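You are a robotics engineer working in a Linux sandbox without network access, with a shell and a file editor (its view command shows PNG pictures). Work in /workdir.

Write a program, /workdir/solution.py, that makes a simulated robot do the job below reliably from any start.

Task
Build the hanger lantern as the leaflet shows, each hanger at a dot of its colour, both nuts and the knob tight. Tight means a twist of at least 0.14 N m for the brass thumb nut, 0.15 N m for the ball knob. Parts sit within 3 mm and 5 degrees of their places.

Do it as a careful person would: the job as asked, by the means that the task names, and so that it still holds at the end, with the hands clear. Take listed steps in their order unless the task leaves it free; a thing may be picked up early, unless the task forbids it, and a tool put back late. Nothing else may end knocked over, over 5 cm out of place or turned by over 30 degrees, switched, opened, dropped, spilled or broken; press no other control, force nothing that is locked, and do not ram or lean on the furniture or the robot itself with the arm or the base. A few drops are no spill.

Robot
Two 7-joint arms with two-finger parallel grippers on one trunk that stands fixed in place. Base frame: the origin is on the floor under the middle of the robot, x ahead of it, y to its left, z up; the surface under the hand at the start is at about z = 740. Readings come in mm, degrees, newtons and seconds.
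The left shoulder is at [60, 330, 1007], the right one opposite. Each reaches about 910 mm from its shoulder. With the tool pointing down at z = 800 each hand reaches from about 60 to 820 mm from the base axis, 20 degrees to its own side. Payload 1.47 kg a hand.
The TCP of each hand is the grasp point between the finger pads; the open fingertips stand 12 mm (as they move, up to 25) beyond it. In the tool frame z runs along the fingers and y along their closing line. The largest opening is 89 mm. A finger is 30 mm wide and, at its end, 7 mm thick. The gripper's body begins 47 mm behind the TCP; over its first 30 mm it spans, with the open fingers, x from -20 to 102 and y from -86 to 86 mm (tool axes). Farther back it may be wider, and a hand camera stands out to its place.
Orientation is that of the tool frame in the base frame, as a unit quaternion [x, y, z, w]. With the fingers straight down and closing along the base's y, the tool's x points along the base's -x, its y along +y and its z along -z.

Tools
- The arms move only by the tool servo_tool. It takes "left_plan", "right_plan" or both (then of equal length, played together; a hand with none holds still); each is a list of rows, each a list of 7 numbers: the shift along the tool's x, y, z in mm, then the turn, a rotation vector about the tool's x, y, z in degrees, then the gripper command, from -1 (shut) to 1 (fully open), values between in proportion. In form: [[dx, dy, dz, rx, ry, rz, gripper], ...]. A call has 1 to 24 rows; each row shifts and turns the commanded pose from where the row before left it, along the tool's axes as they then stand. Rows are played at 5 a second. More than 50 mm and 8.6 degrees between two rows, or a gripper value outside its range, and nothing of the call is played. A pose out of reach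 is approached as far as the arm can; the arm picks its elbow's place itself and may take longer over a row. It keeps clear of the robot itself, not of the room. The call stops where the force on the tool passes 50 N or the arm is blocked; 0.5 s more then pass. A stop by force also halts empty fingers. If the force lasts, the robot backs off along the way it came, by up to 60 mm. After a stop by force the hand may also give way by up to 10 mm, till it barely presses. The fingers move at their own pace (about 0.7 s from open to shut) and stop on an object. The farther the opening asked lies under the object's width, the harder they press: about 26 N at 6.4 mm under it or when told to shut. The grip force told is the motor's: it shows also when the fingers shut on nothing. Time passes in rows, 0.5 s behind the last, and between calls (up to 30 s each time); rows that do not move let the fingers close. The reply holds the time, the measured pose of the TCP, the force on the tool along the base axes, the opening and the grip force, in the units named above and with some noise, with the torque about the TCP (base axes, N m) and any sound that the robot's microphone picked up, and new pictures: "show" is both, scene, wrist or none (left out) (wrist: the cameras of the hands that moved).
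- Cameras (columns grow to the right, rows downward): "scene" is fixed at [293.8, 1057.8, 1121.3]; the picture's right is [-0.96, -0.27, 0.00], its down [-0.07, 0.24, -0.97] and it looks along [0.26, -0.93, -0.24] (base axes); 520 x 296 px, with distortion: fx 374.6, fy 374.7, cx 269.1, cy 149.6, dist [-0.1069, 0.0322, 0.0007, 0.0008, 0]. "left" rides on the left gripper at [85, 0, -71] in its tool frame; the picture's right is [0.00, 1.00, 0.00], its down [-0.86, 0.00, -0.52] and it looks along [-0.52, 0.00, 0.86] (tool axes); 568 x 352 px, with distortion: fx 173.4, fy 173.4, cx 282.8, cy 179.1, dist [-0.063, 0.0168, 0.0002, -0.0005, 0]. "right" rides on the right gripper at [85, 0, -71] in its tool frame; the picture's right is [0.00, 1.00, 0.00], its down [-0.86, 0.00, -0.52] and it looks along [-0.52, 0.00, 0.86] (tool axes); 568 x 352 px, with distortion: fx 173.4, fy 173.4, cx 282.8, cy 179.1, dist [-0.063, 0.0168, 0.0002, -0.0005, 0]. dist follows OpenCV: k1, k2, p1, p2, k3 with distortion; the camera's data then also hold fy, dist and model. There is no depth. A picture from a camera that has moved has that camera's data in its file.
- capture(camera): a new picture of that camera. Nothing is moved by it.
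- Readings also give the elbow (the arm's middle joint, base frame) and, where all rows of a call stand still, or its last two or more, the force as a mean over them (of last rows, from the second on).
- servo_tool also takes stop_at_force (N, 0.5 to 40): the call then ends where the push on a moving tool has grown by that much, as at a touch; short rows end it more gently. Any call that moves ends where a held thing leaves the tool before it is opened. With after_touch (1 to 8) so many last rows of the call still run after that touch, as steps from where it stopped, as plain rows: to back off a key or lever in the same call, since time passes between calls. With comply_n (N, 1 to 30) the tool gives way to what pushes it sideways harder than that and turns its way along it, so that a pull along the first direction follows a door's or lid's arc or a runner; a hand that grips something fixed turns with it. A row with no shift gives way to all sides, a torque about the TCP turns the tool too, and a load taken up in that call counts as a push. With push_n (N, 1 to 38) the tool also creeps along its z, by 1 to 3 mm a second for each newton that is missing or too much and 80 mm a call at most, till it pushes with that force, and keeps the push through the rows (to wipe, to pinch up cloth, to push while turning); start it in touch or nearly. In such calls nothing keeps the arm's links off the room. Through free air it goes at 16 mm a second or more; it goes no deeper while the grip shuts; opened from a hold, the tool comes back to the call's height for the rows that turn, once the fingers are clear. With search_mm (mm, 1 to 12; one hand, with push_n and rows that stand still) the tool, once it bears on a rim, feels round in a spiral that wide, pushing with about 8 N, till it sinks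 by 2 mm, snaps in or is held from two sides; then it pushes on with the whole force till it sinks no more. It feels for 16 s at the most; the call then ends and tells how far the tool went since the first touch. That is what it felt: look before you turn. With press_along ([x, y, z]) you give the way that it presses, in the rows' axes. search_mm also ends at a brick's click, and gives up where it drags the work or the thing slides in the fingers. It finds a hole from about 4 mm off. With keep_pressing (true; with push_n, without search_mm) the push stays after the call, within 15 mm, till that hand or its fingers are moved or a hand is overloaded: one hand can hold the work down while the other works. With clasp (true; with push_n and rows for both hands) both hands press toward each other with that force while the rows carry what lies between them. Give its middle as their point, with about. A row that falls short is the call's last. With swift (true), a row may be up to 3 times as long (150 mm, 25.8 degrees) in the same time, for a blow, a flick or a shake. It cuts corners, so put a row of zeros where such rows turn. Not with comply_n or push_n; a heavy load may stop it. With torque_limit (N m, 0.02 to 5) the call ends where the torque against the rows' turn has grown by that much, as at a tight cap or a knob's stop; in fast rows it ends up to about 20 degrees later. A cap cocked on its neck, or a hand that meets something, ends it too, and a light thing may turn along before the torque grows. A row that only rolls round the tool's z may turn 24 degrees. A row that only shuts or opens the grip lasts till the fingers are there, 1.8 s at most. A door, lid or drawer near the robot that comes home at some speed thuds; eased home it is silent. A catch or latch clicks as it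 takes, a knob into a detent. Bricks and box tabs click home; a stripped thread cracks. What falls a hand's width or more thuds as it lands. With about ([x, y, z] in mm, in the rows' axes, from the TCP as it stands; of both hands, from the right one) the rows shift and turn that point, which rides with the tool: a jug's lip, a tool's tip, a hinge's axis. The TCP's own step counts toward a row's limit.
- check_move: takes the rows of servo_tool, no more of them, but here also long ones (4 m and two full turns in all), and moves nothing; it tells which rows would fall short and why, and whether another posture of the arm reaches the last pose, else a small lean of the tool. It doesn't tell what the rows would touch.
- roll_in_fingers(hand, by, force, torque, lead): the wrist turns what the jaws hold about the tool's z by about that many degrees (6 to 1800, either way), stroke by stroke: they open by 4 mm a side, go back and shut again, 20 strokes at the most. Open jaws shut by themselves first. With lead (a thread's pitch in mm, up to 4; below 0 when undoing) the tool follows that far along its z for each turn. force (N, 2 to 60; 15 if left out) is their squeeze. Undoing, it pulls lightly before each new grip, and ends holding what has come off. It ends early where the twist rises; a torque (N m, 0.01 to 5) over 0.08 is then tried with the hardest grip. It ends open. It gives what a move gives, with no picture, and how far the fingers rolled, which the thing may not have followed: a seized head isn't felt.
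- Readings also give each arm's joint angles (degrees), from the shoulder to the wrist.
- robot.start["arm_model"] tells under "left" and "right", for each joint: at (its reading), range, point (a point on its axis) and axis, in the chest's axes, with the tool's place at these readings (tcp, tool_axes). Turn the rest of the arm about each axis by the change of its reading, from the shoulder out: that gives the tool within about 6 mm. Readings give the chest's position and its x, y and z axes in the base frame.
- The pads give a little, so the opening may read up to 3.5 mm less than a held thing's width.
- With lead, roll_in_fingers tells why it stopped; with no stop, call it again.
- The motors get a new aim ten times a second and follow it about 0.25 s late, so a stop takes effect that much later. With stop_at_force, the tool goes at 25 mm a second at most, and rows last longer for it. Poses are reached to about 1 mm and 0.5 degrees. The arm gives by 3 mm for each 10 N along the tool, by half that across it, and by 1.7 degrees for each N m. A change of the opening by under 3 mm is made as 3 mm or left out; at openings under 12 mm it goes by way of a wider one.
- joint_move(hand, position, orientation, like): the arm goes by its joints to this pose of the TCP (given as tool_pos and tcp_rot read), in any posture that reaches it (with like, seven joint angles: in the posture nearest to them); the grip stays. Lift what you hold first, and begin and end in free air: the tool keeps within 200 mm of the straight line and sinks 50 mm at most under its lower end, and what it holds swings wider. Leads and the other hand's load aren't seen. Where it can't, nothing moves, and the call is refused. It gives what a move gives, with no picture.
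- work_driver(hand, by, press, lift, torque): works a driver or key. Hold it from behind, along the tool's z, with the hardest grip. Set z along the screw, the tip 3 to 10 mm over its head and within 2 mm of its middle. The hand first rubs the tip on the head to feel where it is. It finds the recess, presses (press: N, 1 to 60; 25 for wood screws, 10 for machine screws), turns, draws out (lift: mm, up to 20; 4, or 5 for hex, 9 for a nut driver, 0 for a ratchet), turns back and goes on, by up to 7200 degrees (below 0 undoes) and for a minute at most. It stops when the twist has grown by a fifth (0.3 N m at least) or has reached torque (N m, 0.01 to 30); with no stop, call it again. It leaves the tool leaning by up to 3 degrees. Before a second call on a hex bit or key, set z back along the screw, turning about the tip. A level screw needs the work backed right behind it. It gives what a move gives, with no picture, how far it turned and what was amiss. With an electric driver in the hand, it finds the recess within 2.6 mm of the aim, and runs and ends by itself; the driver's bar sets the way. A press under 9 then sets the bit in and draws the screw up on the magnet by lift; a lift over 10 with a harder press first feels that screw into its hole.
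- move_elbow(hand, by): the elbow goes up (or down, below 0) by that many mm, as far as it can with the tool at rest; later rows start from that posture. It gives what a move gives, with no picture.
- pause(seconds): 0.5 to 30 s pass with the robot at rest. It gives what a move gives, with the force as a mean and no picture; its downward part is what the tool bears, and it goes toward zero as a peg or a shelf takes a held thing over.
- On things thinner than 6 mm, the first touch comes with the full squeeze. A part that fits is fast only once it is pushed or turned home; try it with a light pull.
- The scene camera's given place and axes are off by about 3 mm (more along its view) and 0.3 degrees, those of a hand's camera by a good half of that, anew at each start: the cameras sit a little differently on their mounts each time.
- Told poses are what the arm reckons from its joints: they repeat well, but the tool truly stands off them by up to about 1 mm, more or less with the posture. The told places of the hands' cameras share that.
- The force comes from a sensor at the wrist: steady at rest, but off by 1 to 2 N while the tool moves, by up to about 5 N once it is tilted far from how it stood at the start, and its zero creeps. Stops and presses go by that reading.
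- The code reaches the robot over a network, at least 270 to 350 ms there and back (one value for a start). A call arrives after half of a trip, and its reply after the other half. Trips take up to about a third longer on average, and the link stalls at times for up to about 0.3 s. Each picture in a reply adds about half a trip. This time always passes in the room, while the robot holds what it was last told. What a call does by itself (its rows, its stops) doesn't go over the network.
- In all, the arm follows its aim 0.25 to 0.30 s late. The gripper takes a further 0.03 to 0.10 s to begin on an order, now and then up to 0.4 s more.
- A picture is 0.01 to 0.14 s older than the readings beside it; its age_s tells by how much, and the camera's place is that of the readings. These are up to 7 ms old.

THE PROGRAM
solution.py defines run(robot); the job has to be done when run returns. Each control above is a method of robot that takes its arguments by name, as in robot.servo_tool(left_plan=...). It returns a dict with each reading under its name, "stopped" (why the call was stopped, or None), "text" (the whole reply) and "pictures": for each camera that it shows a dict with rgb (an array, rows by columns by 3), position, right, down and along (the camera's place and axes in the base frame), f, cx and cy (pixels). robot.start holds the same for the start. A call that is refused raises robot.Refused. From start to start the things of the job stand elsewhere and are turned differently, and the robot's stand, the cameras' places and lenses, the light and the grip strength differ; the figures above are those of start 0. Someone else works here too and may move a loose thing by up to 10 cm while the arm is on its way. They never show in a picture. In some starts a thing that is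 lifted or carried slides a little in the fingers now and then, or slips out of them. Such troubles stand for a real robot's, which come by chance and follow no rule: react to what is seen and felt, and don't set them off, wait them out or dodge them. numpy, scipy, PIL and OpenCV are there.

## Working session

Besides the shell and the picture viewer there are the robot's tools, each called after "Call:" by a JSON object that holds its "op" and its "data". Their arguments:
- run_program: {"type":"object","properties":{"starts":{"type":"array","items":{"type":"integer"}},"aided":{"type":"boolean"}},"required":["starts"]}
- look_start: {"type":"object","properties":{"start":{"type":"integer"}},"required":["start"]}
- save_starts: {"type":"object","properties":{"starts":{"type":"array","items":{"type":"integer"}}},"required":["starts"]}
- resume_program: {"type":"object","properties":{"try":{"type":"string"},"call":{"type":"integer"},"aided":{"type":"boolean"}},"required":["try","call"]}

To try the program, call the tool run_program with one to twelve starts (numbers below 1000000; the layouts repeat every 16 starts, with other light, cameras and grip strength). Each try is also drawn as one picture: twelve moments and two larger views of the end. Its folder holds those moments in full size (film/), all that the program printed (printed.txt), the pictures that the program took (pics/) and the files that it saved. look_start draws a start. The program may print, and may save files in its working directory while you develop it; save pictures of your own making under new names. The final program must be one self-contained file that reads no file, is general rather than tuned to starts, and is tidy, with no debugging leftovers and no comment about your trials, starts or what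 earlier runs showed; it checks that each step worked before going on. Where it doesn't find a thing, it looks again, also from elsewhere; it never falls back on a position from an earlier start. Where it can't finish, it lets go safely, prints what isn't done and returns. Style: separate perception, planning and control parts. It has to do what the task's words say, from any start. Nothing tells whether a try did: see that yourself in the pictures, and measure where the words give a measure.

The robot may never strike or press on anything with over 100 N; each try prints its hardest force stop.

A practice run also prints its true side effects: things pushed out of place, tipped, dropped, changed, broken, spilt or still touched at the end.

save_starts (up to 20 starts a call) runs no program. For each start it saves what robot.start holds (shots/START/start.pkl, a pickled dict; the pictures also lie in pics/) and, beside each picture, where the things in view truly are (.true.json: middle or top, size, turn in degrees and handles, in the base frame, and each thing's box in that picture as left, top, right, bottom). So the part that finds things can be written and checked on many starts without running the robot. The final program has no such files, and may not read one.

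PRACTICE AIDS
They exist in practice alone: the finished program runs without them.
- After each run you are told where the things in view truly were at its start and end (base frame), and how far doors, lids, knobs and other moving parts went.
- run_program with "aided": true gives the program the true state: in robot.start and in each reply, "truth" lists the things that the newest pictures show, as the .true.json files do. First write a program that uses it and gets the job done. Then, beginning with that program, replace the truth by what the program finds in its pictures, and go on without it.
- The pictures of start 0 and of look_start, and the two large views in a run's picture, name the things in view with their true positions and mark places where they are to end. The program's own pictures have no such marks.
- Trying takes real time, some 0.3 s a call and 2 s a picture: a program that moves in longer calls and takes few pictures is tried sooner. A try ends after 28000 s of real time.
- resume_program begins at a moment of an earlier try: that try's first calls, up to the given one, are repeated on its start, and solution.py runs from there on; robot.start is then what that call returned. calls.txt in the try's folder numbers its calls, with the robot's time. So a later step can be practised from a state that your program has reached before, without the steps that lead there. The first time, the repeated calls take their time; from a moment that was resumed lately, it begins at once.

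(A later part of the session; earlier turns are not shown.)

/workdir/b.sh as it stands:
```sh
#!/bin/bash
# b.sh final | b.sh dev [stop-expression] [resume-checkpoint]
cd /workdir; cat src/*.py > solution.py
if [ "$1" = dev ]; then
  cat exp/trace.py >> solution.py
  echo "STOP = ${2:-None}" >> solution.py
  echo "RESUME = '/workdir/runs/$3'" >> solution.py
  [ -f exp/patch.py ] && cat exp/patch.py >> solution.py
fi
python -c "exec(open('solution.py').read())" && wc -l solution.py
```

Call:
{"op": "run_program", "data": {"starts": [100,101,102,103,104,105,106,107,108,109,110,112]}}

```text
start 100: the program ran to its end; ended at 1751 s after 742 calls; force stops 0; side effects: none; picture: runs/035_start100/film.png
truly, at the start (base frame, mm): battery candle middle [518.0, 336.0, 799.0], turned 83.0 degrees; frosted sleeve middle [820.0, 299.0, 816.0], turned 79.0 degrees; wooden bead middle [571.0, 351.0, 757.0], turned -70.0 degrees; wooden bead middle [502.0, 199.0, 757.0], turned 101.0 degrees; slotted disc middle [567.0, 453.0, 790.0], turned -90.0 degrees; yellow hanger middle [553.0, -120.0, 877.0], turned 0.0 degrees; teal hanger middle [553.0, -175.0, 877.0], turned 0.0 degrees; yellow hanger middle [553.0, -230.0, 877.0], turned 0.0 degrees; teal hanger middle [553.0, -285.0, 877.0], turned 0.0 degrees; yellow hanger middle [693.0, -120.0, 877.0], turned 0.0 degrees; teal hanger middle [693.0, -175.0, 877.0], turned 0.0 degrees; yellow hanger middle [693.0, -230.0, 877.0], turned 0.0 degrees; teal hanger middle [693.0, -285.0, 877.0], turned 0.0 degrees; tin lid middle [742.0, 453.0, 766.0], turned -90.0 degrees; brass thumb nut middle [638.0, 314.0, 755.0], turned 170.0 degrees; brass thumb nut middle [564.0, 254.0, 755.0], turned -76.0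 degrees
truly, at the end (base frame, mm): frosted sleeve middle [667.0, 105.0, 838.0], turned 78.0 degrees; slotted disc middle [668.0, 106.0, 1004.0], turned -91.0 degrees; yellow hanger middle [627.0, 205.0, 877.0], turned 112.0 degrees; teal hanger middle [709.0, 205.0, 877.0], turned 67.0 degrees; yellow hanger middle [709.0, 7.0, 878.0], turned -68.0 degrees; teal hanger middle [627.0, 7.0, 878.0], turned -113.0 degrees; yellow hanger middle [569.0, 65.0, 878.0], turned -158.0 degrees; teal hanger middle [767.0, 64.0, 878.0], turned -23.0 degrees; yellow hanger middle [767.0, 146.0, 877.0], turned 22.0 degrees; teal hanger middle [569.0, 147.0, 878.0], turned 157.0 degrees; tin lid middle [669.0, 106.0, 1010.0], turned -120.0 degrees; ball knob middle [668.0, 106.0, 1042.0], turned -55.0 degrees; mug middle [310.0, -620.0, 895.0], turned 20.0 degrees
Trying again, as the nut is no longer where it was.
The lantern is built.

start 101: the program ran to its end; ended at 1427 s after 679 calls; force stops 0; side effects: none; picture: runs/035_start101/film.png
truly, at the start (base frame, mm): battery candle middle [455.0, 201.0, 799.0], turned -87.0 degrees; frosted sleeve middle [701.0, 256.0, 816.0], turned -81.0 degrees; wooden bead middle [451.0, 124.0, 757.0], turned 96.0 degrees; wooden bead middle [359.0, 284.0, 750.0], turned 91.0 degrees; slotted disc middle [421.0, 444.0, 789.0], turned 155.0 degrees; yellow hanger middle [453.0, -170.0, 877.0], turned 0.0 degrees; teal hanger middle [453.0, -225.0, 877.0], turned 0.0 degrees; yellow hanger middle [453.0, -280.0, 877.0], turned 0.0 degrees; teal hanger middle [453.0, -335.0, 877.0], turned 0.0 degrees; yellow hanger middle [593.0, -170.0, 877.0], turned 0.0 degrees; teal hanger middle [593.0, -225.0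, 877.0], turned 0.0 degrees; yellow hanger middle [593.0, -280.0, 877.0], turned 0.0 degrees; teal hanger middle [593.0, -335.0, 877.0], turned 0.0 degrees; tin lid middle [642.0, 403.0, 766.0], turned -90.0 degrees; brass thumb nut middle [465.0, 310.0, 755.0], turned -26.0 degrees; brass thumb nut middle [495.0, 261.0, 755.0], turned 74.0 degrees
truly, at the end (base frame, mm): frosted sleeve middle [567.0, 55.0, 838.0], turned -96.0 degrees; slotted disc middle [567.0, 55.0, 1004.0], turned 91.0 degrees; yellow hanger middle [524.0, 153.0, 878.0], turned 114.0 degrees; teal hanger middle [606.0, 155.0, 878.0], turned 69.0 degrees; yellow hanger middle [610.0, -43.0, 878.0], turned -66.0 degrees; teal hanger middle [528.0, -45.0, 878.0], turned -111.0 degrees; yellow hanger middle [469.0, 12.0, 878.0], turned -156.0 degrees; teal hanger middle [667.0, 16.0, 878.0], turned -21.0 degrees; yellow hanger middle [665.0, 98.0, 878.0], turned 24.0 degrees; teal hanger middle [467.0, 94.0, 878.0], turned 159.0 degrees; tin lid middle [567.0, 55.0, 1010.0], turned -134.0 degrees; ball knob middle [567.0, 55.0, 1042.0], turned -114.0 degrees
The lantern is built.

start 102: the program ran to its end; ended at 1877 s after 844 calls; force stops 0; side effects: none; picture: runs/035_start102/film.png
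truly, at the start (base frame, mm): battery candle middle [515.0, 142.0, 799.0], turned -136.0 degrees; frosted sleeve middle [767.0, 160.0, 816.0], turned -90.0 degrees; wooden bead middle [852.0, 120.0, 750.0], turned -94.0 degrees; wooden bead middle [505.0, 58.0, 757.0], turned 160.0 degrees; slotted disc middle [546.0, 316.0, 790.0], turned -90.0 degrees; yellow hanger middle [553.0, -270.0, 877.0], turned 0.0 degrees; teal hanger middle [553.0, -325.0, 877.0], turned 0.0 degrees; yellow hanger middle [553.0, -380.0, 877.0], turned 0.0 degrees; teal hanger middle [553.0, -435.0, 877.0], turned 0.0 degrees; yellow hanger middle [693.0, -270.0, 877.0], turned 0.0 degrees; teal hanger middle [693.0, -325.0, 877.0], turned 0.0 degrees; yellow hanger middle [693.0, -380.0, 877.0], turned 0.0 degrees; teal hanger middle [693.0, -435.0, 877.0], turned 0.0 degrees; tin lid middle [742.0, 303.0, 766.0], turned -90.0 degrees; brass thumb nut middle [583.0, 193.0, 755.0], turned -160.0 degrees; brass thumb nut middle [609.0, 75.0, 755.0], turned 177.0 degrees
truly, at the end (base frame, mm): frosted sleeve middle [668.0, -47.0, 838.0], turned -77.0 degrees; slotted disc middle [668.0, -45.0, 1004.0], turned -89.0 degrees; yellow hanger middle [625.0, 52.0, 877.0], turned 114.0 degrees; teal hanger middle [707.0, 54.0, 877.0], turned 69.0 degrees; yellow hanger middle [712.0, -143.0, 878.0], turned -66.0 degrees; teal hanger middle [630.0, -146.0, 878.0], turned -111.0 degrees; yellow hanger middle [570.0, -89.0, 878.0], turned -156.0 degrees; teal hanger middle [768.0, -84.0, 878.0], turned -21.0 degrees; yellow hanger middle [766.0, -2.0, 878.0], turned 24.0 degrees; teal hanger middle [568.0, -7.0, 878.0], turned 159.0 degrees; tin lid middle [668.0, -45.0, 1010.0], turned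 -119.0 degrees; ball knob middle [668.0, -45.0, 1042.0], turned -161.0 degrees
Trying again, as the bead does not go into its seat.
Trying again, as the right arm did not get through (stopped (right hand): the held thing left the tool; the commanded pose is now the measured one).
The lantern is built.

start 103: the program ran to its end; ended at 1491 s after 689 calls; force stops 0; side effects: none; picture: runs/035_start103/film.png
truly, at the start (base frame, mm): battery candle middle [401.0, 221.0, 799.0], turned 81.0 degrees; frosted sleeve middle [667.0, 310.0, 816.0], turned -90.0 degrees; wooden bead middle [444.0, 295.0, 757.0], turned -121.0 degrees; wooden bead middle [449.0, 157.0, 757.0], turned 114.0 degrees; slotted disc middle [467.0, 453.0, 790.0], turned -90.0 degrees; yellow hanger middle [453.0, -120.0, 877.0], turned 0.0 degrees; teal hanger middle [453.0, -175.0, 877.0], turned 0.0 degrees; yellow hanger middle [453.0, -230.0, 877.0], turned 0.0 degrees; teal hanger middle [453.0, -285.0, 877.0], turned 0.0 degrees; yellow hanger middle [593.0, -120.0, 877.0], turned 0.0 degrees; teal hanger middle [593.0, -175.0, 877.0], turned 0.0 degrees; yellow hanger middle [593.0, -230.0, 877.0], turned 0.0 degrees; teal hanger middle [593.0, -285.0, 877.0], turned 0.0 degrees; tin lid middle [642.0, 453.0, 766.0], turned -90.0 degrees; brass thumb nut middle [530.0, 352.0, 755.0], turned 6.0 degrees; brass thumb nut middle [552.0, 275.0, 755.0], turned -90.0 degrees
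truly, at the end (base frame, mm): frosted sleeve middle [568.0, 105.0, 839.0], turned -29.0 degrees; slotted disc middle [568.0, 105.0, 1004.0], turned -89.0 degrees; yellow hanger middle [525.0, 203.0, 878.0], turned 114.0 degrees; teal hanger middle [607.0, 205.0, 878.0], turned 69.0 degrees; yellow hanger middle [611.0, 7.0, 878.0], turned -66.0 degrees; teal hanger middle [529.0, 5.0, 878.0], turned -111.0 degrees; yellow hanger middle [470.0, 62.0, 878.0], turned -156.0 degrees; teal hanger middle [668.0, 66.0, 878.0], turned -21.0 degrees; yellow hanger middle [666.0, 148.0, 878.0], turned 24.0 degrees; teal hanger middle [468.0, 144.0, 878.0], turned 159.0 degrees; tin lid middle [568.0, 105.0, 1010.0], turned -134.0 degrees; ball knob middle [568.0, 105.0, 1042.0], turned -126.0 degrees; primer spray can middle [230.0, -610.0, 1311.0], turned -180.0 degrees; lantern base middle [568.0, 105.0, 870.0], turned -89.0 degrees
The lantern is built.

start 104: the program ran to its end; ended at 1483 s after 705 calls; force stops 0; side effects: none; picture: runs/035_start104/film.png
truly, at the start (base frame, mm): battery candle middle [419.0, 196.0, 799.0], turned 118.0 degrees; frosted sleeve middle [667.0, 310.0, 816.0], turned -90.0 degrees; wooden bead middle [456.0, 317.0, 757.0], turned 129.0 degrees; wooden bead middle [359.0, 284.0, 750.0], turned -89.0 degrees; slotted disc middle [467.0, 453.0, 790.0], turned -90.0 degrees; yellow hanger middle [453.0, -120.0, 877.0], turned 0.0 degrees; teal hanger middle [453.0, -175.0, 877.0], turned 0.0 degrees; yellow hanger middle [453.0, -230.0, 877.0], turned 0.0 degrees; teal hanger middle [453.0, -285.0, 877.0], turned 0.0 degrees; yellow hanger middle [593.0, -120.0, 877.0], turned 0.0 degrees; teal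 hanger middle [593.0, -175.0, 877.0], turned 0.0 degrees; yellow hanger middle [593.0, -230.0, 877.0], turned 0.0 degrees; teal hanger middle [593.0, -285.0, 877.0], turned 0.0 degrees; tin lid middle [642.0, 453.0, 766.0], turned -90.0 degrees; brass thumb nut middle [552.0, 330.0, 755.0], turned -90.0 degrees; brass thumb nut middle [575.0, 271.0, 755.0], turned -63.0 degrees
truly, at the end (base frame, mm): frosted sleeve middle [569.0, 104.0, 838.0], turned -28.0 degrees; wooden bead middle [568.0, 150.0, 963.0], turned 163.0 degrees; slotted disc middle [570.0, 105.0, 1004.0], turned -88.0 degrees; yellow hanger middle [525.0, 202.0, 878.0], turned 115.0 degrees; teal hanger middle [607.0, 205.0, 878.0], turned 70.0 degrees; yellow hanger middle [614.0, 7.0, 877.0], turned -65.0 degrees; teal hanger middle [532.0, 4.0, 878.0], turned -110.0 degrees; yellow hanger middle [472.0, 60.0, 878.0], turned -155.0 degrees; teal hanger middle [670.0, 67.0, 877.0], turned -20.0 degrees; yellow hanger middle [667.0, 149.0, 878.0], turned 25.0 degrees; teal hanger middle [469.0, 142.0, 878.0], turned 160.0 degrees; tin lid middle [570.0, 104.0, 1010.0], turned -133.0 degrees; ball knob middle [570.0, 105.0, 1042.0], turned -88.0 degrees; primer spray can middle [230.0, -610.0, 1311.0], turned 180.0 degrees; lantern base middle [569.0, 105.0, 870.0], turned -88.0 degrees
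The lantern is built.

start 105: the program ran to its end; ended at 1420 s after 660 calls; force stops 0; side effects: none; picture: runs/035_start105/film.png
truly, at the start (base frame, mm): battery candle middle [427.0, 223.0, 799.0], turned -177.0 degrees; frosted sleeve middle [722.0, 271.0, 816.0], turned 89.0 degrees; wooden bead middle [631.0, 273.0, 757.0], turned 99.0 degrees; wooden bead middle [383.0, 157.0, 757.0], turned -34.0 degrees; slotted disc middle [459.0, 452.0, 790.0], turned -89.0 degrees; yellow hanger middle [453.0, -170.0, 877.0], turned 0.0 degrees; teal hanger middle [453.0, -225.0, 877.0], turned 0.0 degrees; yellow hanger middle [453.0, -280.0, 877.0], turned 0.0 degrees; teal hanger middle [453.0, -335.0, 877.0], turned 0.0 degrees; yellow hanger middle [593.0, -170.0, 877.0], turned 0.0 degrees; teal hanger middle [593.0, -225.0, 877.0], turned 0.0 degrees; yellow hanger middle [593.0, -280.0, 877.0], turned 0.0 degrees; teal hanger middle [593.0, -335.0, 877.0], turned 0.0 degrees; tin lid middle [642.0, 403.0, 766.0], turned -90.0 degrees; brass thumb nut middle [476.0, 230.0, 755.0], turned -156.0 degrees; brass thumb nut middle [480.0, 175.0, 755.0], turned 54.0 degrees
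truly, at the end (base frame, mm): frosted sleeve middle [566.0, 55.0, 838.0], turned 76.0 degrees; slotted disc middle [568.0, 56.0, 1004.0], turned -89.0 degrees; yellow hanger middle [524.0, 154.0, 878.0], turned 114.0 degrees; teal hanger middle [606.0, 156.0, 878.0], turned 69.0 degrees; yellow hanger middle [611.0, -42.0, 878.0], turned -66.0 degrees; teal hanger middle [529.0, -44.0, 878.0], turned -111.0 degrees; yellow hanger middle [470.0, 13.0, 878.0], turned -156.0 degrees; teal hanger middle [668.0, 18.0, 878.0], turned -21.0 degrees; yellow hanger middle [665.0, 100.0, 878.0], turned 24.0 degrees; teal hanger middle [467.0, 94.0, 878.0], turned 159.0 degrees; tin lid middle [568.0, 56.0, 1010.0], turned -134.0 degrees; ball knob middle [568.0, 56.0, 1042.0], turned -174.0 degrees; primer spray can middle [230.0, -660.0, 1311.0], turned -180.0 degrees
The lantern is built.

start 106: the program ran to its end; ended at 1390 s after 654 calls; force stops 0; side effects: none; picture: runs/035_start106/film.png
truly, at the start (base frame, mm): battery candle middle [394.0, 144.0, 799.0], turned -47.0 degrees; frosted sleeve middle [678.0, 147.0, 816.0], turned 88.0 degrees; wooden bead middle [425.0, 35.0, 757.0], turned 104.0 degrees; wooden bead middle [491.0, 95.0, 757.0], turned 29.0 degrees; slotted disc middle [433.0, 326.0, 790.0], turned -124.0 degrees; yellow hanger middle [453.0, -270.0, 877.0], turned 0.0 degrees; teal hanger middle [453.0, -325.0, 877.0], turned 0.0 degrees; yellow hanger middle [453.0, -380.0, 877.0], turned 0.0 degrees; teal hanger middle [453.0, -435.0, 877.0], turned 0.0 degrees; yellow hanger middle [593.0, -270.0, 877.0], turned 0.0 degrees; teal hanger middle [593.0, -325.0, 877.0], turned 0.0 degrees; yellow hanger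 middle [593.0, -380.0, 877.0], turned 0.0 degrees; teal hanger middle [593.0, -435.0, 877.0], turned 0.0 degrees; tin lid middle [665.0, 331.0, 766.0], turned 89.0 degrees; brass thumb nut middle [490.0, 192.0, 755.0], turned -98.0 degrees; brass thumb nut middle [562.0, 115.0, 755.0], turned 77.0 degrees
truly, at the end (base frame, mm): frosted sleeve middle [569.0, -45.0, 838.0], turned 90.0 degrees; slotted disc middle [570.0, -45.0, 1004.0], turned -89.0 degrees; yellow hanger middle [526.0, 52.0, 878.0], turned 114.0 degrees; teal hanger middle [608.0, 54.0, 877.0], turned 69.0 degrees; yellow hanger middle [613.0, -144.0, 878.0], turned -66.0 degrees; teal hanger middle [531.0, -145.0, 878.0], turned -111.0 degrees; yellow hanger middle [472.0, -89.0, 878.0], turned -156.0 degrees; teal hanger middle [669.0, -85.0, 878.0], turned -21.0 degrees; yellow hanger middle [668.0, -2.0, 877.0], turned 24.0 degrees; teal hanger middle [470.0, -7.0, 878.0], turned 159.0 degrees; tin lid middle [570.0, -45.0, 1010.0], turned 45.0 degrees; ball knob middle [570.0, -45.0, 1042.0], turned 151.0 degrees
Trying again, as the bead is no longer where it was.
The lantern is built.

start 107: the program ran to its end; ended at 90 s after 41 calls; force stops 0; side effects: none; picture: runs/035_start107/film.png
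truly, at the start (base frame, mm): battery candle middle [527.0, 310.0, 799.0], turned -90.0 degrees; frosted sleeve middle [767.0, 310.0, 816.0], turned -90.0 degrees; wooden bead middle [479.0, 186.0, 757.0], turned 28.0 degrees; wooden bead middle [535.0, 254.0, 757.0], turned -66.0 degrees; slotted disc middle [518.0, 494.0, 789.0], turned -39.0 degrees; yellow hanger middle [553.0, -120.0, 877.0], turned 0.0 degrees; teal hanger middle [553.0, -175.0, 877.0], turned 0.0 degrees; yellow hanger middle [553.0, -230.0, 877.0], turned 0.0 degrees; teal hanger middle [553.0, -285.0, 877.0], turned 0.0 degrees; yellow hanger middle [693.0, -120.0, 877.0], turned 0.0 degrees; teal hanger middle [693.0, -175.0, 877.0], turned 0.0 degrees; yellow hanger middle [693.0, -230.0, 877.0], turned 0.0 degrees; teal hanger middle [693.0, -285.0, 877.0], turned 0.0 degrees; tin lid middle [742.0, 453.0, 766.0], turned -90.0 degrees; brass thumb nut middle [590.0, 337.0, 755.0], turned -65.0 degrees; brass thumb nut middle [652.0, 275.0, 755.0], turned -90.0 degrees
truly, at the end (base frame, mm): battery candle middle [527.0, 310.0, 799.0], turned -90.0 degrees; frosted sleeve middle [767.0, 310.0, 816.0], turned -90.0 degrees; wooden bead middle [479.0, 186.0, 757.0], turned 28.0 degrees; wooden bead middle [535.0, 254.0, 757.0], turned -66.0 degrees; slotted disc middle [518.0, 494.0, 789.0], turned -39.0 degrees; yellow hanger middle [553.0, -120.0, 877.0], turned 0.0 degrees; teal hanger middle [553.0, -175.0, 877.0], turned 0.0 degrees; yellow hanger middle [553.0, -230.0, 877.0], turned 0.0 degrees; teal hanger middle [553.0, -285.0, 877.0], turned 0.0 degrees; yellow hanger middle [693.0, -120.0, 877.0], turned 0.0 degrees; teal hanger middle [693.0, -175.0, 877.0], turned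 0.0 degrees; yellow hanger middle [693.0, -230.0, 877.0], turned 0.0 degrees; teal hanger middle [693.0, -285.0, 877.0], turned 0.0 degrees; tin lid middle [742.0, 453.0, 766.0], turned -90.0 degrees; brass thumb nut middle [590.0, 337.0, 755.0], turned -65.0 degrees; brass thumb nut middle [652.0, 275.0, 755.0], turned -90.0 degrees
Trying again, as there is no free way for the right arm.
Trying again, as there is no free way for the right arm.
Trying again, as there is no free way for the right arm.
Trying again, as there is no free way for the right arm.
Trying again, as there is no free way for the right arm.
Trying again, as there is no free way for the right arm.
Trying again, as there is no free way for the right arm.
Trying again, as there is no free way for the right arm.
Trying again, as there is no free way for the right arm.
Trying again, as there is no free way for the right arm.
Trying again, as there is no free way for the right arm.
Trying again, as there is no free way for the right arm.
Stopped, as the work does not get on. Not done: 1 x candle not fitted, 1 x sleeve not fitted, 2 x bead not fitted, 1 x disc not fitted, 2 x nut not fitted, 4 x yellow hanger not fitted, 4 x teal hanger not fitted, 1 x lid not fitted, 1 x knob not fitted.

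start 108: the program ran to its end; ended at 1514 s after 698 calls; force stops 0; side effects: none; picture: runs/035_start108/film.png
truly, at the start (base frame, mm): battery candle middle [435.0, 151.0, 799.0], turned 1.0 degrees; frosted sleeve middle [717.0, 260.0, 816.0], turned -90.0 degrees; wooden bead middle [595.0, 296.0, 757.0], turned -62.0 degrees; wooden bead middle [636.0, 288.0, 757.0], turned -28.0 degrees; slotted disc middle [517.0, 403.0, 790.0], turned -90.0 degrees; yellow hanger middle [503.0, -170.0, 877.0], turned 0.0 degrees; teal hanger middle [503.0, -225.0, 877.0], turned 0.0 degrees; yellow hanger middle [503.0, -280.0, 877.0], turned 0.0 degrees; teal hanger middle [503.0, -335.0, 877.0], turned 0.0 degrees; yellow hanger middle [643.0, -170.0, 877.0], turned 0.0 degrees; teal hanger middle [643.0, -225.0, 877.0], turned 0.0 degrees; yellow hanger middle [643.0, -280.0, 877.0], turned 0.0 degrees; teal hanger middle [643.0, -335.0, 877.0], turned 0.0 degrees; tin lid middle [705.0, 437.0, 766.0], turned 169.0 degrees; brass thumb nut middle [616.0, 229.0, 755.0], turned -109.0 degrees; brass thumb nut middle [537.0, 177.0, 755.0], turned -125.0 degrees
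truly, at the end (base frame, mm): frosted sleeve middle [619.0, 54.0, 838.0], turned -104.0 degrees; slotted disc middle [618.0, 55.0, 1004.0], turned -90.0 degrees; yellow hanger middle [575.0, 153.0, 878.0], turned 114.0 degrees; teal hanger middle [657.0, 155.0, 878.0], turned 69.0 degrees; yellow hanger middle [661.0, -43.0, 878.0], turned -66.0 degrees; teal hanger middle [579.0, -45.0, 878.0], turned -111.0 degrees; yellow hanger middle [520.0, 12.0, 878.0], turned -156.0 degrees; teal hanger middle [718.0, 16.0, 878.0], turned -21.0 degrees; yellow hanger middle [716.0, 98.0, 878.0], turned 24.0 degrees; teal hanger middle [518.0, 94.0, 877.0], turned 159.0 degrees; tin lid middle [617.0, 55.0, 1010.0], turned 140.0 degrees; ball knob middle [618.0, 55.0, 1042.0], turned 7.0 degrees; primer spray can middle [280.0, -660.0, 1311.0], turned 180.0 degrees
The lantern is built.

start 109: the program ran to its end; ended at 1789 s after 791 calls; force stops 0; side effects: none; picture: runs/035_start109/film.png
truly, at the start (base frame, mm): battery candle middle [526.0, 277.0, 799.0], turned -134.0 degrees; frosted sleeve middle [767.0, 310.0, 816.0], turned -90.0 degrees; wooden bead middle [606.0, 345.0, 757.0], turned -175.0 degrees; wooden bead middle [629.0, 272.0, 757.0], turned 4.0 degrees; slotted disc middle [535.0, 543.0, 789.0], turned 117.0 degrees; yellow hanger middle [553.0, -120.0, 877.0], turned 0.0 degrees; teal hanger middle [553.0, -175.0, 877.0], turned 0.0 degrees; yellow hanger middle [553.0, -230.0, 877.0], turned 0.0 degrees; teal hanger middle [553.0, -285.0, 877.0], turned 0.0 degrees; yellow hanger middle [693.0, -120.0, 877.0], turned 0.0 degrees; teal hanger middle [693.0, -175.0, 877.0], turned 0.0 degrees; yellow hanger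 middle [693.0, -230.0, 877.0], turned 0.0 degrees; teal hanger middle [693.0, -285.0, 877.0], turned 0.0 degrees; tin lid middle [742.0, 453.0, 766.0], turned -90.0 degrees; brass thumb nut middle [652.0, 330.0, 755.0], turned -90.0 degrees; brass thumb nut middle [587.0, 220.0, 755.0], turned -72.0 degrees
truly, at the end (base frame, mm): frosted sleeve middle [668.0, 105.0, 838.0], turned -87.0 degrees; slotted disc middle [669.0, 105.0, 1004.0], turned 90.0 degrees; yellow hanger middle [627.0, 204.0, 878.0], turned 113.0 degrees; teal hanger middle [709.0, 204.0, 878.0], turned 68.0 degrees; yellow hanger middle [711.0, 6.0, 878.0], turned -67.0 degrees; teal hanger middle [628.0, 6.0, 878.0], turned -112.0 degrees; yellow hanger middle [570.0, 63.0, 878.0], turned -157.0 degrees; teal hanger middle [768.0, 65.0, 878.0], turned -22.0 degrees; yellow hanger middle [768.0, 147.0, 878.0], turned 23.0 degrees; teal hanger middle [569.0, 145.0, 878.0], turned 158.0 degrees; tin lid middle [669.0, 105.0, 1010.0], turned -120.0 degrees; ball knob middle [669.0, 105.0, 1042.0], turned 179.0 degrees; black spray paint can middle [230.0, -630.0, 1311.0], turned -165.0 degrees; mug middle [310.0, -620.0, 895.0], turned 20.0 degrees
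Trying again, as the left hand touched something on its way.
The lantern is built.

start 110: the program ran to its end; ended at 1713 s after 756 calls; force stops 0; side effects: none; picture: runs/035_start110/film.png
truly, at the start (base frame, mm): battery candle middle [400.0, 256.0, 799.0], turned -139.0 degrees; frosted sleeve middle [667.0, 310.0, 816.0], turned -90.0 degrees; wooden bead middle [413.0, 361.0, 757.0], turned 107.0 degrees; wooden bead middle [439.0, 173.0, 757.0], turned -84.0 degrees; slotted disc middle [449.0, 487.0, 790.0], turned 76.0 degrees; yellow hanger middle [453.0, -120.0, 877.0], turned 0.0 degrees; teal hanger middle [453.0, -175.0, 877.0], turned 0.0 degrees; yellow hanger middle [453.0, -230.0, 877.0], turned 0.0 degrees; teal hanger middle [453.0, -285.0, 877.0], turned 0.0 degrees; yellow hanger middle [593.0, -120.0, 877.0], turned 0.0 degrees; teal hanger middle [593.0, -175.0, 877.0], turned 0.0 degrees; yellow hanger middle [593.0, -230.0, 877.0], turned 0.0 degrees; teal hanger middle [593.0, -285.0, 877.0], turned 0.0 degrees; tin lid middle [642.0, 453.0, 766.0], turned -90.0 degrees; brass thumb nut middle [517.0, 291.0, 755.0], turned -1.0 degrees; brass thumb nut middle [552.0, 275.0, 755.0], turned -90.0 degrees
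truly, at the end (base frame, mm): frosted sleeve middle [569.0, 104.0, 839.0], turned -29.0 degrees; wooden bead middle [567.0, 150.0, 963.0], turned 79.0 degrees; slotted disc middle [569.0, 105.0, 1004.0], turned 91.0 degrees; yellow hanger middle [525.0, 203.0, 878.0], turned 114.0 degrees; teal hanger middle [607.0, 205.0, 878.0], turned 69.0 degrees; yellow hanger middle [612.0, 7.0, 878.0], turned -66.0 degrees; teal hanger middle [530.0, 5.0, 878.0], turned -111.0 degrees; yellow hanger middle [470.0, 61.0, 878.0], turned -156.0 degrees; teal hanger middle [668.0, 66.0, 878.0], turned -21.0 degrees; yellow hanger middle [666.0, 148.0, 878.0], turned 24.0 degrees; teal hanger middle [468.0, 143.0, 878.0], turned 159.0 degrees; tin lid middle [569.0, 105.0, 1010.0], turned -134.0 degrees; ball knob middle [569.0, 105.0, 1042.0], turned -127.0 degrees; primer spray can middle [230.0, -610.0, 1311.0], turned 180.0 degrees; lantern base middle [568.0, 105.0, 870.0], turned -89.0 degrees
Trying again, as the knob slipped out of the fingers.
The lantern is built.

start 112: the program ran to its end; ended at 1417 s after 697 calls; force stops 0; side effects: none; picture: runs/035_start112/film.png
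truly, at the start (base frame, mm): battery candle middle [425.0, 74.0, 799.0], turned -23.0 degrees; frosted sleeve middle [667.0, 210.0, 816.0], turned -90.0 degrees; wooden bead middle [405.0, 138.0, 757.0], turned 82.0 degrees; wooden bead middle [381.0, 244.0, 757.0], turned -171.0 degrees; slotted disc middle [434.0, 399.0, 790.0], turned -18.0 degrees; yellow hanger middle [453.0, -220.0, 877.0], turned 0.0 degrees; teal hanger middle [453.0, -275.0, 877.0], turned 0.0 degrees; yellow hanger middle [453.0, -330.0, 877.0], turned 0.0 degrees; teal hanger middle [453.0, -385.0, 877.0], turned 0.0 degrees; yellow hanger middle [593.0, -220.0, 877.0], turned 0.0 degrees; teal hanger middle [593.0, -275.0, 877.0], turned 0.0 degrees; yellow hanger middle [593.0, -330.0, 877.0], turned 0.0 degrees; teal hanger middle [593.0, -385.0, 877.0], turned 0.0 degrees; tin lid middle [642.0, 353.0, 766.0], turned -90.0 degrees; brass thumb nut middle [506.0, 222.0, 755.0], turned 137.0 degrees; brass thumb nut middle [464.0, 144.0, 755.0], turned -61.0 degrees
truly, at the end (base frame, mm): battery candle middle [567.0, 6.0, 815.0], turned 101.0 degrees; frosted sleeve middle [566.0, 7.0, 838.0], turned -103.0 degrees; slotted disc middle [568.0, 6.0, 1004.0], turned -88.0 degrees; yellow hanger middle [523.0, 104.0, 878.0], turned 115.0 degrees; teal hanger middle [605.0, 107.0, 878.0], turned 70.0 degrees; yellow hanger middle [612.0, -91.0, 878.0], turned -65.0 degrees; teal hanger middle [530.0, -94.0, 878.0], turned -110.0 degrees; yellow hanger middle [470.0, -38.0, 878.0], turned -155.0 degrees; teal hanger middle [668.0, -31.0, 878.0], turned -20.0 degrees; yellow hanger middle [665.0, 51.0, 877.0], turned 25.0 degrees; teal hanger middle [467.0, 43.0, 878.0], turned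 160.0 degrees; tin lid middle [568.0, 7.0, 1010.0], turned -133.0 degrees; ball knob middle [568.0, 6.0, 1042.0], turned 72.0 degrees
Trying again, as the teal hanger slipped out of the fingers.
The lantern is built.
```

```bash
cd /workdir; diff solution.py /tmp/solution_035.py && echo same; ls runs/035_start107 runs/035_start107/pics | tr '\n' ' '; echo; cut -c1-200 runs/035_start107/calls.txt | tail -28; cat src/60_hand.py
```

```text
same
runs/035_start107: calls.txt film film.png pics printed.txt solution.py  runs/035_start107/pics: 000_left.json 000_left.png 000_right.json 000_right.png 000_scene.json 000_scene.png 002_left.json 002_left.png 006_left.json 006_left.png 008_left.json 008_left.png 012_left.json 012_left.png 014_left.json 014_left.png 017_left.json 017_left.png 019_left.json 019_left.png 023_right.json 023_right.png 025_right.json 025_right.png 030_right.json 030_right.png 033_right.json 033_right.png 040_right.json 040_right.png 045_right.json 045_right.png 052_right.json 052_right.png 
14 19.1 s capture
15 20.9 s joint_move
16 21.2 s capture
17 41.3 s joint_move
18 43.2 s joint_move
19 43.6 s capture
20 46.0 s joint_move
21 46.3 s capture
22 47.9 s servo_tool
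23 50.0 s joint_move
24 51.3 s joint_move
25 51.6 s capture
26 56.2 s joint_move
27 56.5 s capture
28 65.4 s servo_tool
29 67.7 s joint_move
30 68.9 s joint_move
31 71.5 s joint_move
32 71.8 s capture
33 75.3 s servo_tool
34 77.4 s joint_move
35 78.5 s joint_move
36 78.8 s capture
37 82.5 s joint_move
38 85.3 s joint_move
39 88.0 s joint_move
40 89.3 s joint_move
41 89.6 s capture


# ======================================================================================================
# Control
# ======================================================================================================

class Hand:
    """Moves one arm and its fingers. Its aim is the commanded pose, its pose the measured one.

    Its hold is the held part's pose in the tool frame as last seen; the known hold is what each new look starts from.
    """

    ROWS, ROW_TURN, ROW_ROLL = 24, 8.4, 24.0
    STOP_WORDS = ("row's line", "the torque grew")

    def __init__(self, robot, side, bench):
        self.robot, self.side = robot, side
        self.planner = Planner(Kinematics(robot.start, side), bench)
        self.lens, self.partner, self.piece = Lens(), None, None
        self.hold = self.known_hold = self.gripped = None
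        self._read(robot.start)
        self.aim, self.opening = self.pose, self.gap
        self.planner.stay(Plan([self.pose], q=self.q, opening=self.gap))

    def _read(self, reply):
        place, facing, self.q, self.force, self.torque = (
            np.array(reply[f"{self.side}_{name}"], float)
            for name in ("tool_pos", "tcp_rot", "joint angles", "force", "torque"))
        self.pose, self.gap = Pose(place, Rotation.from_quat(facing).as_matrix()), reply[f"{self.side}_finger_gap"]

    def _check_grip(self):
        if self.piece and self.gap < self.gripped - 4:
            piece, self.piece = self.piece, None
            piece.pose = self.pose @ self.hold
            raise Slipped(f"the {piece.kind.name} slipped out of the fingers")

    @property
    def posture(self):
        return self.planner.arm.inverse(self.pose.p, self.pose.R, self.q)[0]

    @property
    def load(self):
        return self.piece.kind.load(self.hold) if self.piece else []

    def look(self):
        view = View(self.robot.capture(camera=self.side)["pictures"][self.side], self.lens, MOUNT, self.gap)
        if np.linalg.norm(view.tool.p - self.aim.p) > 1.6:
            self.aim = view.tool
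        return view

    def play(self, steps, **manner):
        """Passes through pairs of a pose and an opening. Tells whether a stop that the manner asks for ended it."""
        for start in range(0, len(steps), self.ROWS):
            aims, rows = [self.aim], []
            for pose, self.opening in steps[start:start + self.ROWS]:
                step = aims[-1].inv @ pose
                shift, turn = step.p.round(1), rotvec(step.R).round(1)
                aims.append(aims[-1] @ Pose(shift, rot(turn, 1)))
                rows.append([*shift.tolist(), *turn.tolist(), float(2 * self.opening / FULLY_OPEN - 1)])
            try:
                reply = self.robot.servo_tool(**{f"{self.side}_plan": rows}, **manner)
            except self.robot.Refused as refusal:
                raise Trouble(f"a move of the {self.side} arm was refused ({refusal})") from refusal
            self._read(reply)
            touched, stalled = (bool(reply["stopped"]) and words in reply["text"] for words in self.STOP_WORDS)
            astray = reply["stopped"] or "out of reach" in reply["text"]
            self.aim = nearest_on(aims, self.pose) if touched else self.pose if astray else aims[-1]
            self._check_grip()
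            if touched or stalled:
                return True
            if reply["stopped"]:
                raise Trouble(f"the {self.side} arm did not get through ({reply['stopped']})")
            if astray:
                raise OutOfReach(f"the {self.side} arm does not reach far enough")
        return False

    def go(self, *poses, pace=30.0, **manner):
        """Moves in straight lines, at so many mm a row."""
        steps = []
        for start, goal in zip((self.aim, *poses), poses):
            count = steps_between(start, goal, pace, self.ROW_TURN)
            steps += [(start.toward(goal, (i + 1) / count), self.opening) for i in range(count)]
        return self.play(steps, **manner)

    def creep(self, goal, slack=0.0):
        """Moves slowly, and backs off if it touches anything before it is within the slack of the goal."""
        start = self.aim
        if self.go(goal, pace=5, stop_at_force=5):
            if np.linalg.norm(self.pose.p - goal.p) > slack:
                self.go(start, pace=10)
                raise Trouble(f"the {self.side} hand touched something on its way")
            self.go(self.aim + Z)

    def leave(self, *poses):
        """Moves away from the work, as far as the arm reaches."""
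        with suppress(OutOfReach):
            self.go(*poses, pace=10)

    def feel(self, pose):
        """Moves toward the pose till it touches lightly."""
        return self.go(pose, pace=2, stop_at_force=3)

    def fingers(self, opening):
        if opening != self.opening:
            self.play([(self.aim, opening)])

    def shape_fingers(self, opening):
        """Sets the opening of the empty fingers, and makes sure that they stay empty."""
        self.fingers(opening)
        if self.gap > opening + 3:
            self.fingers(min(self.gap + OPEN_BY, FULLY_OPEN))
            self.leave(backed(self.aim, 30))
            raise Trouble(f"something was between the fingers of the {self.side} hand")

    def bear_down(self, force):
        """Finds what is just under the fingertips, and keeps pressing on it till the hand is moved."""
        if not self.feel(self.aim - 14 * Z):
            raise Trouble(f"the {self.side} hand finds nothing to hold down")
        down = (-self.aim.R[2]).tolist()
        self.play([(self.aim, self.opening)] * 8, push_n=force, keep_pressing=True, press_along=down)
        self.aim = self.pose

    def route(self, plan):
        """The postures on the way to a plan's first pose, or None if there is no free way."""
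        if np.linalg.norm(plan.way[0].p - self.pose.p) < 8 and np.abs(plan.q - self.posture).max() < 25:
            return []
        return self.planner.route(self.posture, plan.q, self.gap if self.piece else plan.opening, self.load)

    def travel(self, plan):
        """Goes to a plan's first pose by joint moves, clear of what is on the bench."""
        route = self.route(plan)
        if route is None:
            raise Trouble(f"there is no free way for the {self.side} arm")
        if not self.piece:
            self.shape_fingers(plan.opening)
        for q in route:
            self._swing(q)
        if not route:
            self.go(plan.way[0])

    def park(self):
        home = self.planner.home
        if np.linalg.norm(self.pose.p - home.way[0].p) > 5:
            self.travel(home)
        self.planner.stay(home)

    def alone(self):
        """This hand, once the other one is out of its way."""
        self.partner.park()
        return self

    def _swing(self, q, halvings=2):
        goal = self.planner.arm.pose(q)
        try:
            reply = self.robot.joint_move(hand=self.side, position=goal.p.tolist(), like=q.tolist(),
                                          orientation=Rotation.from_matrix(goal.R).as_quat().tolist())
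        except self.robot.Refused as refusal:
            if not halvings:
                raise Trouble(f"the {self.side} arm cannot get there ({refusal})") from refusal
            self._swing((self.q + q) / 2, halvings - 1)
            return self._swing(q, halvings - 1)
        self._read(reply)
        self.aim = self.pose if reply["stopped"] else goal
        self._check_grip()
        if reply["stopped"]:
            raise Trouble(f"the {self.side} arm did not get through ({reply['stopped']})")

    def screw(self, angle, about, **manner):
        """Turns what the fingers hold clockwise about an upright axis, following the thread."""
        return self.play([(pose, 0.0) for pose in self._arc(angle, about, PITCH)], **manner)

    def stroke(self, start, about, opening, angle, **manner):
        """Takes a new grip at the start and screws on by the angle. Tells whether a torque limit ended it."""
        turned = (start.yaw - self.aim.yaw + 60) % 360 - 60
        self.play([(pose, opening) for pose in (self.aim, *self._arc(-turned, about, 0.0), start)] + [(start, 0.0)])
        stalled = self.screw(angle, about, **manner)
        if stalled:
            self.fingers(opening)
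            self.aim = self.pose
        return stalled

    def _arc(self, angle, about, lead):
        rolling = self.aim.R[2, 2] < -0.9999
        parts = np.linspace(0, angle, 1 + int(np.ceil(abs(angle) / (self.ROW_ROLL if rolling else self.ROW_TURN))))[1:]
        if rolling:
            return [self.aim @ upright(lead * part / 360 * Z, part) for part in parts]
        return [self.aim.turned(rot(Z, -part), about) - lead * part / 360 * Z for part in parts]


def feasible(offers):
    """From pairs of a hand and its plans, each hand with each of its best plans that it has a free way to."""
    return ((hand, plan) for hand, plans in offers for plan in plans[:4] if hand.route(plan) is not None)


def first_plan(offers):
    for hand, plan in feasible(offers):
        return hand, plan
    raise Trouble("no arm reaches there clear of other things")
```

View /workdir/runs/035_start107/film.png

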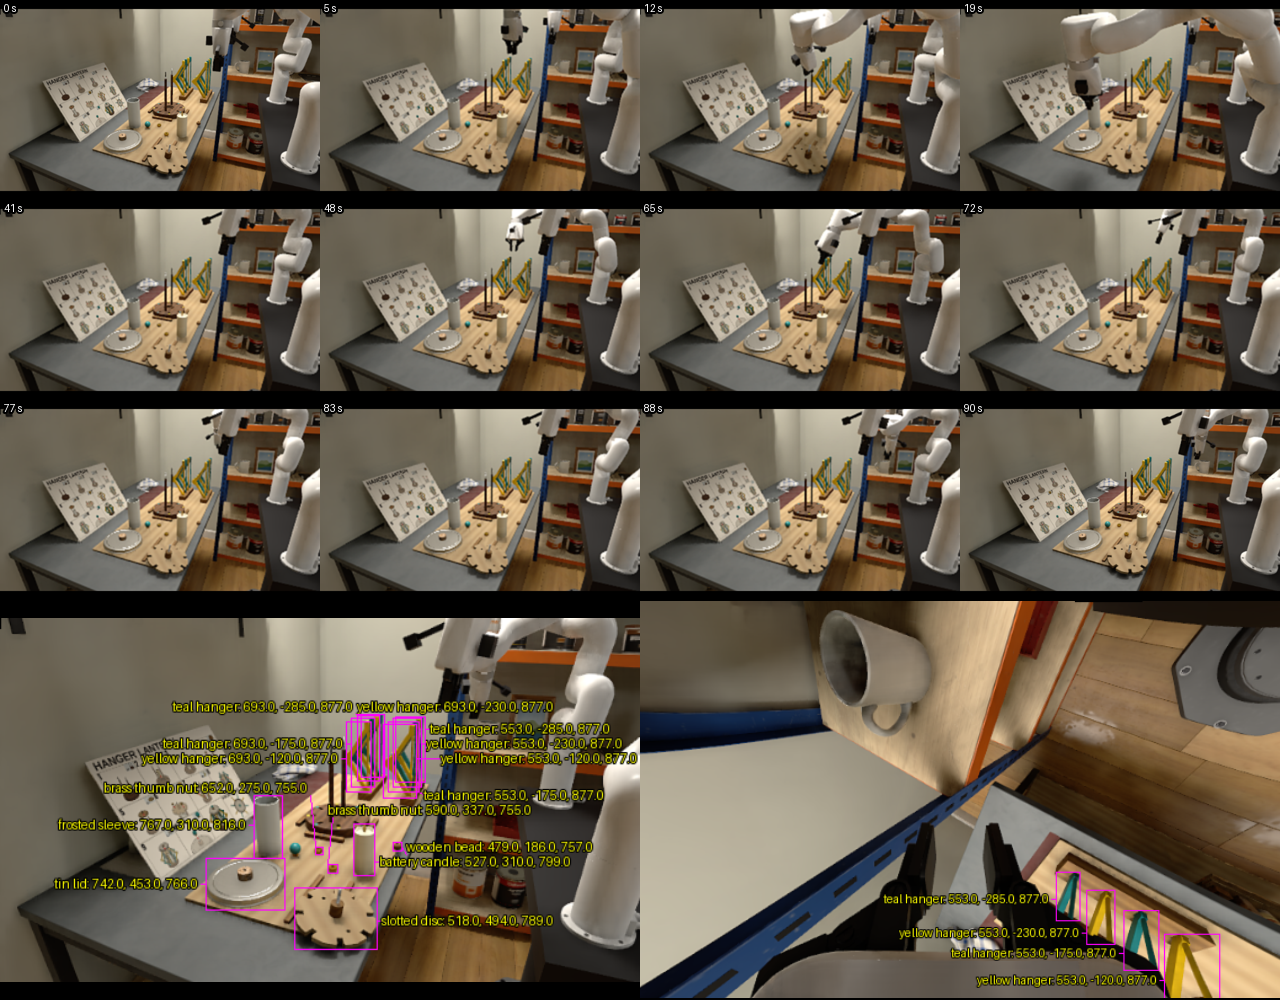

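```bash
cd /workdir; cat exp/patch.py 2>/dev/null | head -20; ./b.sh dev "lambda j: j.bench.setbacks >= 1 or RB.n > 70"
```

```text
2485 solution.py
```

Call:
{"op": "run_program", "data": {"starts": [107], "aided": true}}

```text
start 107: the program ran to its end; ended at 171 s after 86 calls; force stops 0; side effects: none; picture: runs/036_start107/film.png
truly, at the start (base frame, mm): battery candle middle [527.0, 310.0, 799.0], turned -90.0 degrees; frosted sleeve middle [767.0, 310.0, 816.0], turned -90.0 degrees; wooden bead middle [479.0, 186.0, 757.0], turned 28.0 degrees; wooden bead middle [535.0, 254.0, 757.0], turned -66.0 degrees; slotted disc middle [518.0, 494.0, 789.0], turned -39.0 degrees; yellow hanger middle [553.0, -120.0, 877.0], turned 0.0 degrees; teal hanger middle [553.0, -175.0, 877.0], turned 0.0 degrees; yellow hanger middle [553.0, -230.0, 877.0], turned 0.0 degrees; teal hanger middle [553.0, -285.0, 877.0], turned 0.0 degrees; yellow hanger middle [693.0, -120.0, 877.0], turned 0.0 degrees; teal hanger middle [693.0, -175.0, 877.0], turned 0.0 degrees; yellow hanger middle [693.0, -230.0, 877.0], turned 0.0 degrees; teal hanger middle [693.0, -285.0, 877.0], turned 0.0 degrees; tin lid middle [742.0, 453.0, 766.0], turned -90.0 degrees; brass thumb nut middle [590.0, 337.0, 755.0], turned -65.0 degrees; brass thumb nut middle [652.0, 275.0, 755.0], turned -90.0 degrees
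truly, at the end (base frame, mm): battery candle middle [527.0, 310.0, 799.0], turned -90.0 degrees; frosted sleeve middle [767.0, 310.0, 816.0], turned -90.0 degrees; wooden bead middle [479.0, 186.0, 757.0], turned 28.0 degrees; wooden bead middle [535.0, 254.0, 757.0], turned -66.0 degrees; slotted disc middle [518.0, 494.0, 789.0], turned -39.0 degrees; yellow hanger middle [553.0, -120.0, 877.0], turned 0.0 degrees; teal hanger middle [553.0, -175.0, 877.0], turned 0.0 degrees; yellow hanger middle [553.0, -230.0, 877.0], turned 0.0 degrees; teal hanger middle [553.0, -285.0, 877.0], turned 0.0 degrees; yellow hanger middle [693.0, -120.0, 877.0], turned 0.0 degrees; teal hanger middle [693.0, -175.0, 877.0], turned 0.0 degrees; yellow hanger middle [693.0, -230.0, 877.0], turned 0.0 degrees; teal hanger middle [693.0, -285.0, 877.0], turned 0.0 degrees; tin lid middle [742.0, 453.0, 766.0], turned -90.0 degrees; brass thumb nut middle [590.0, 337.0, 755.0], turned -65.0 degrees; brass thumb nut middle [652.0, 275.0, 755.0], turned -90.0 degrees
Trying again, as a teal hanger is not to be seen.
dev stop
END #86 171s real 172
```

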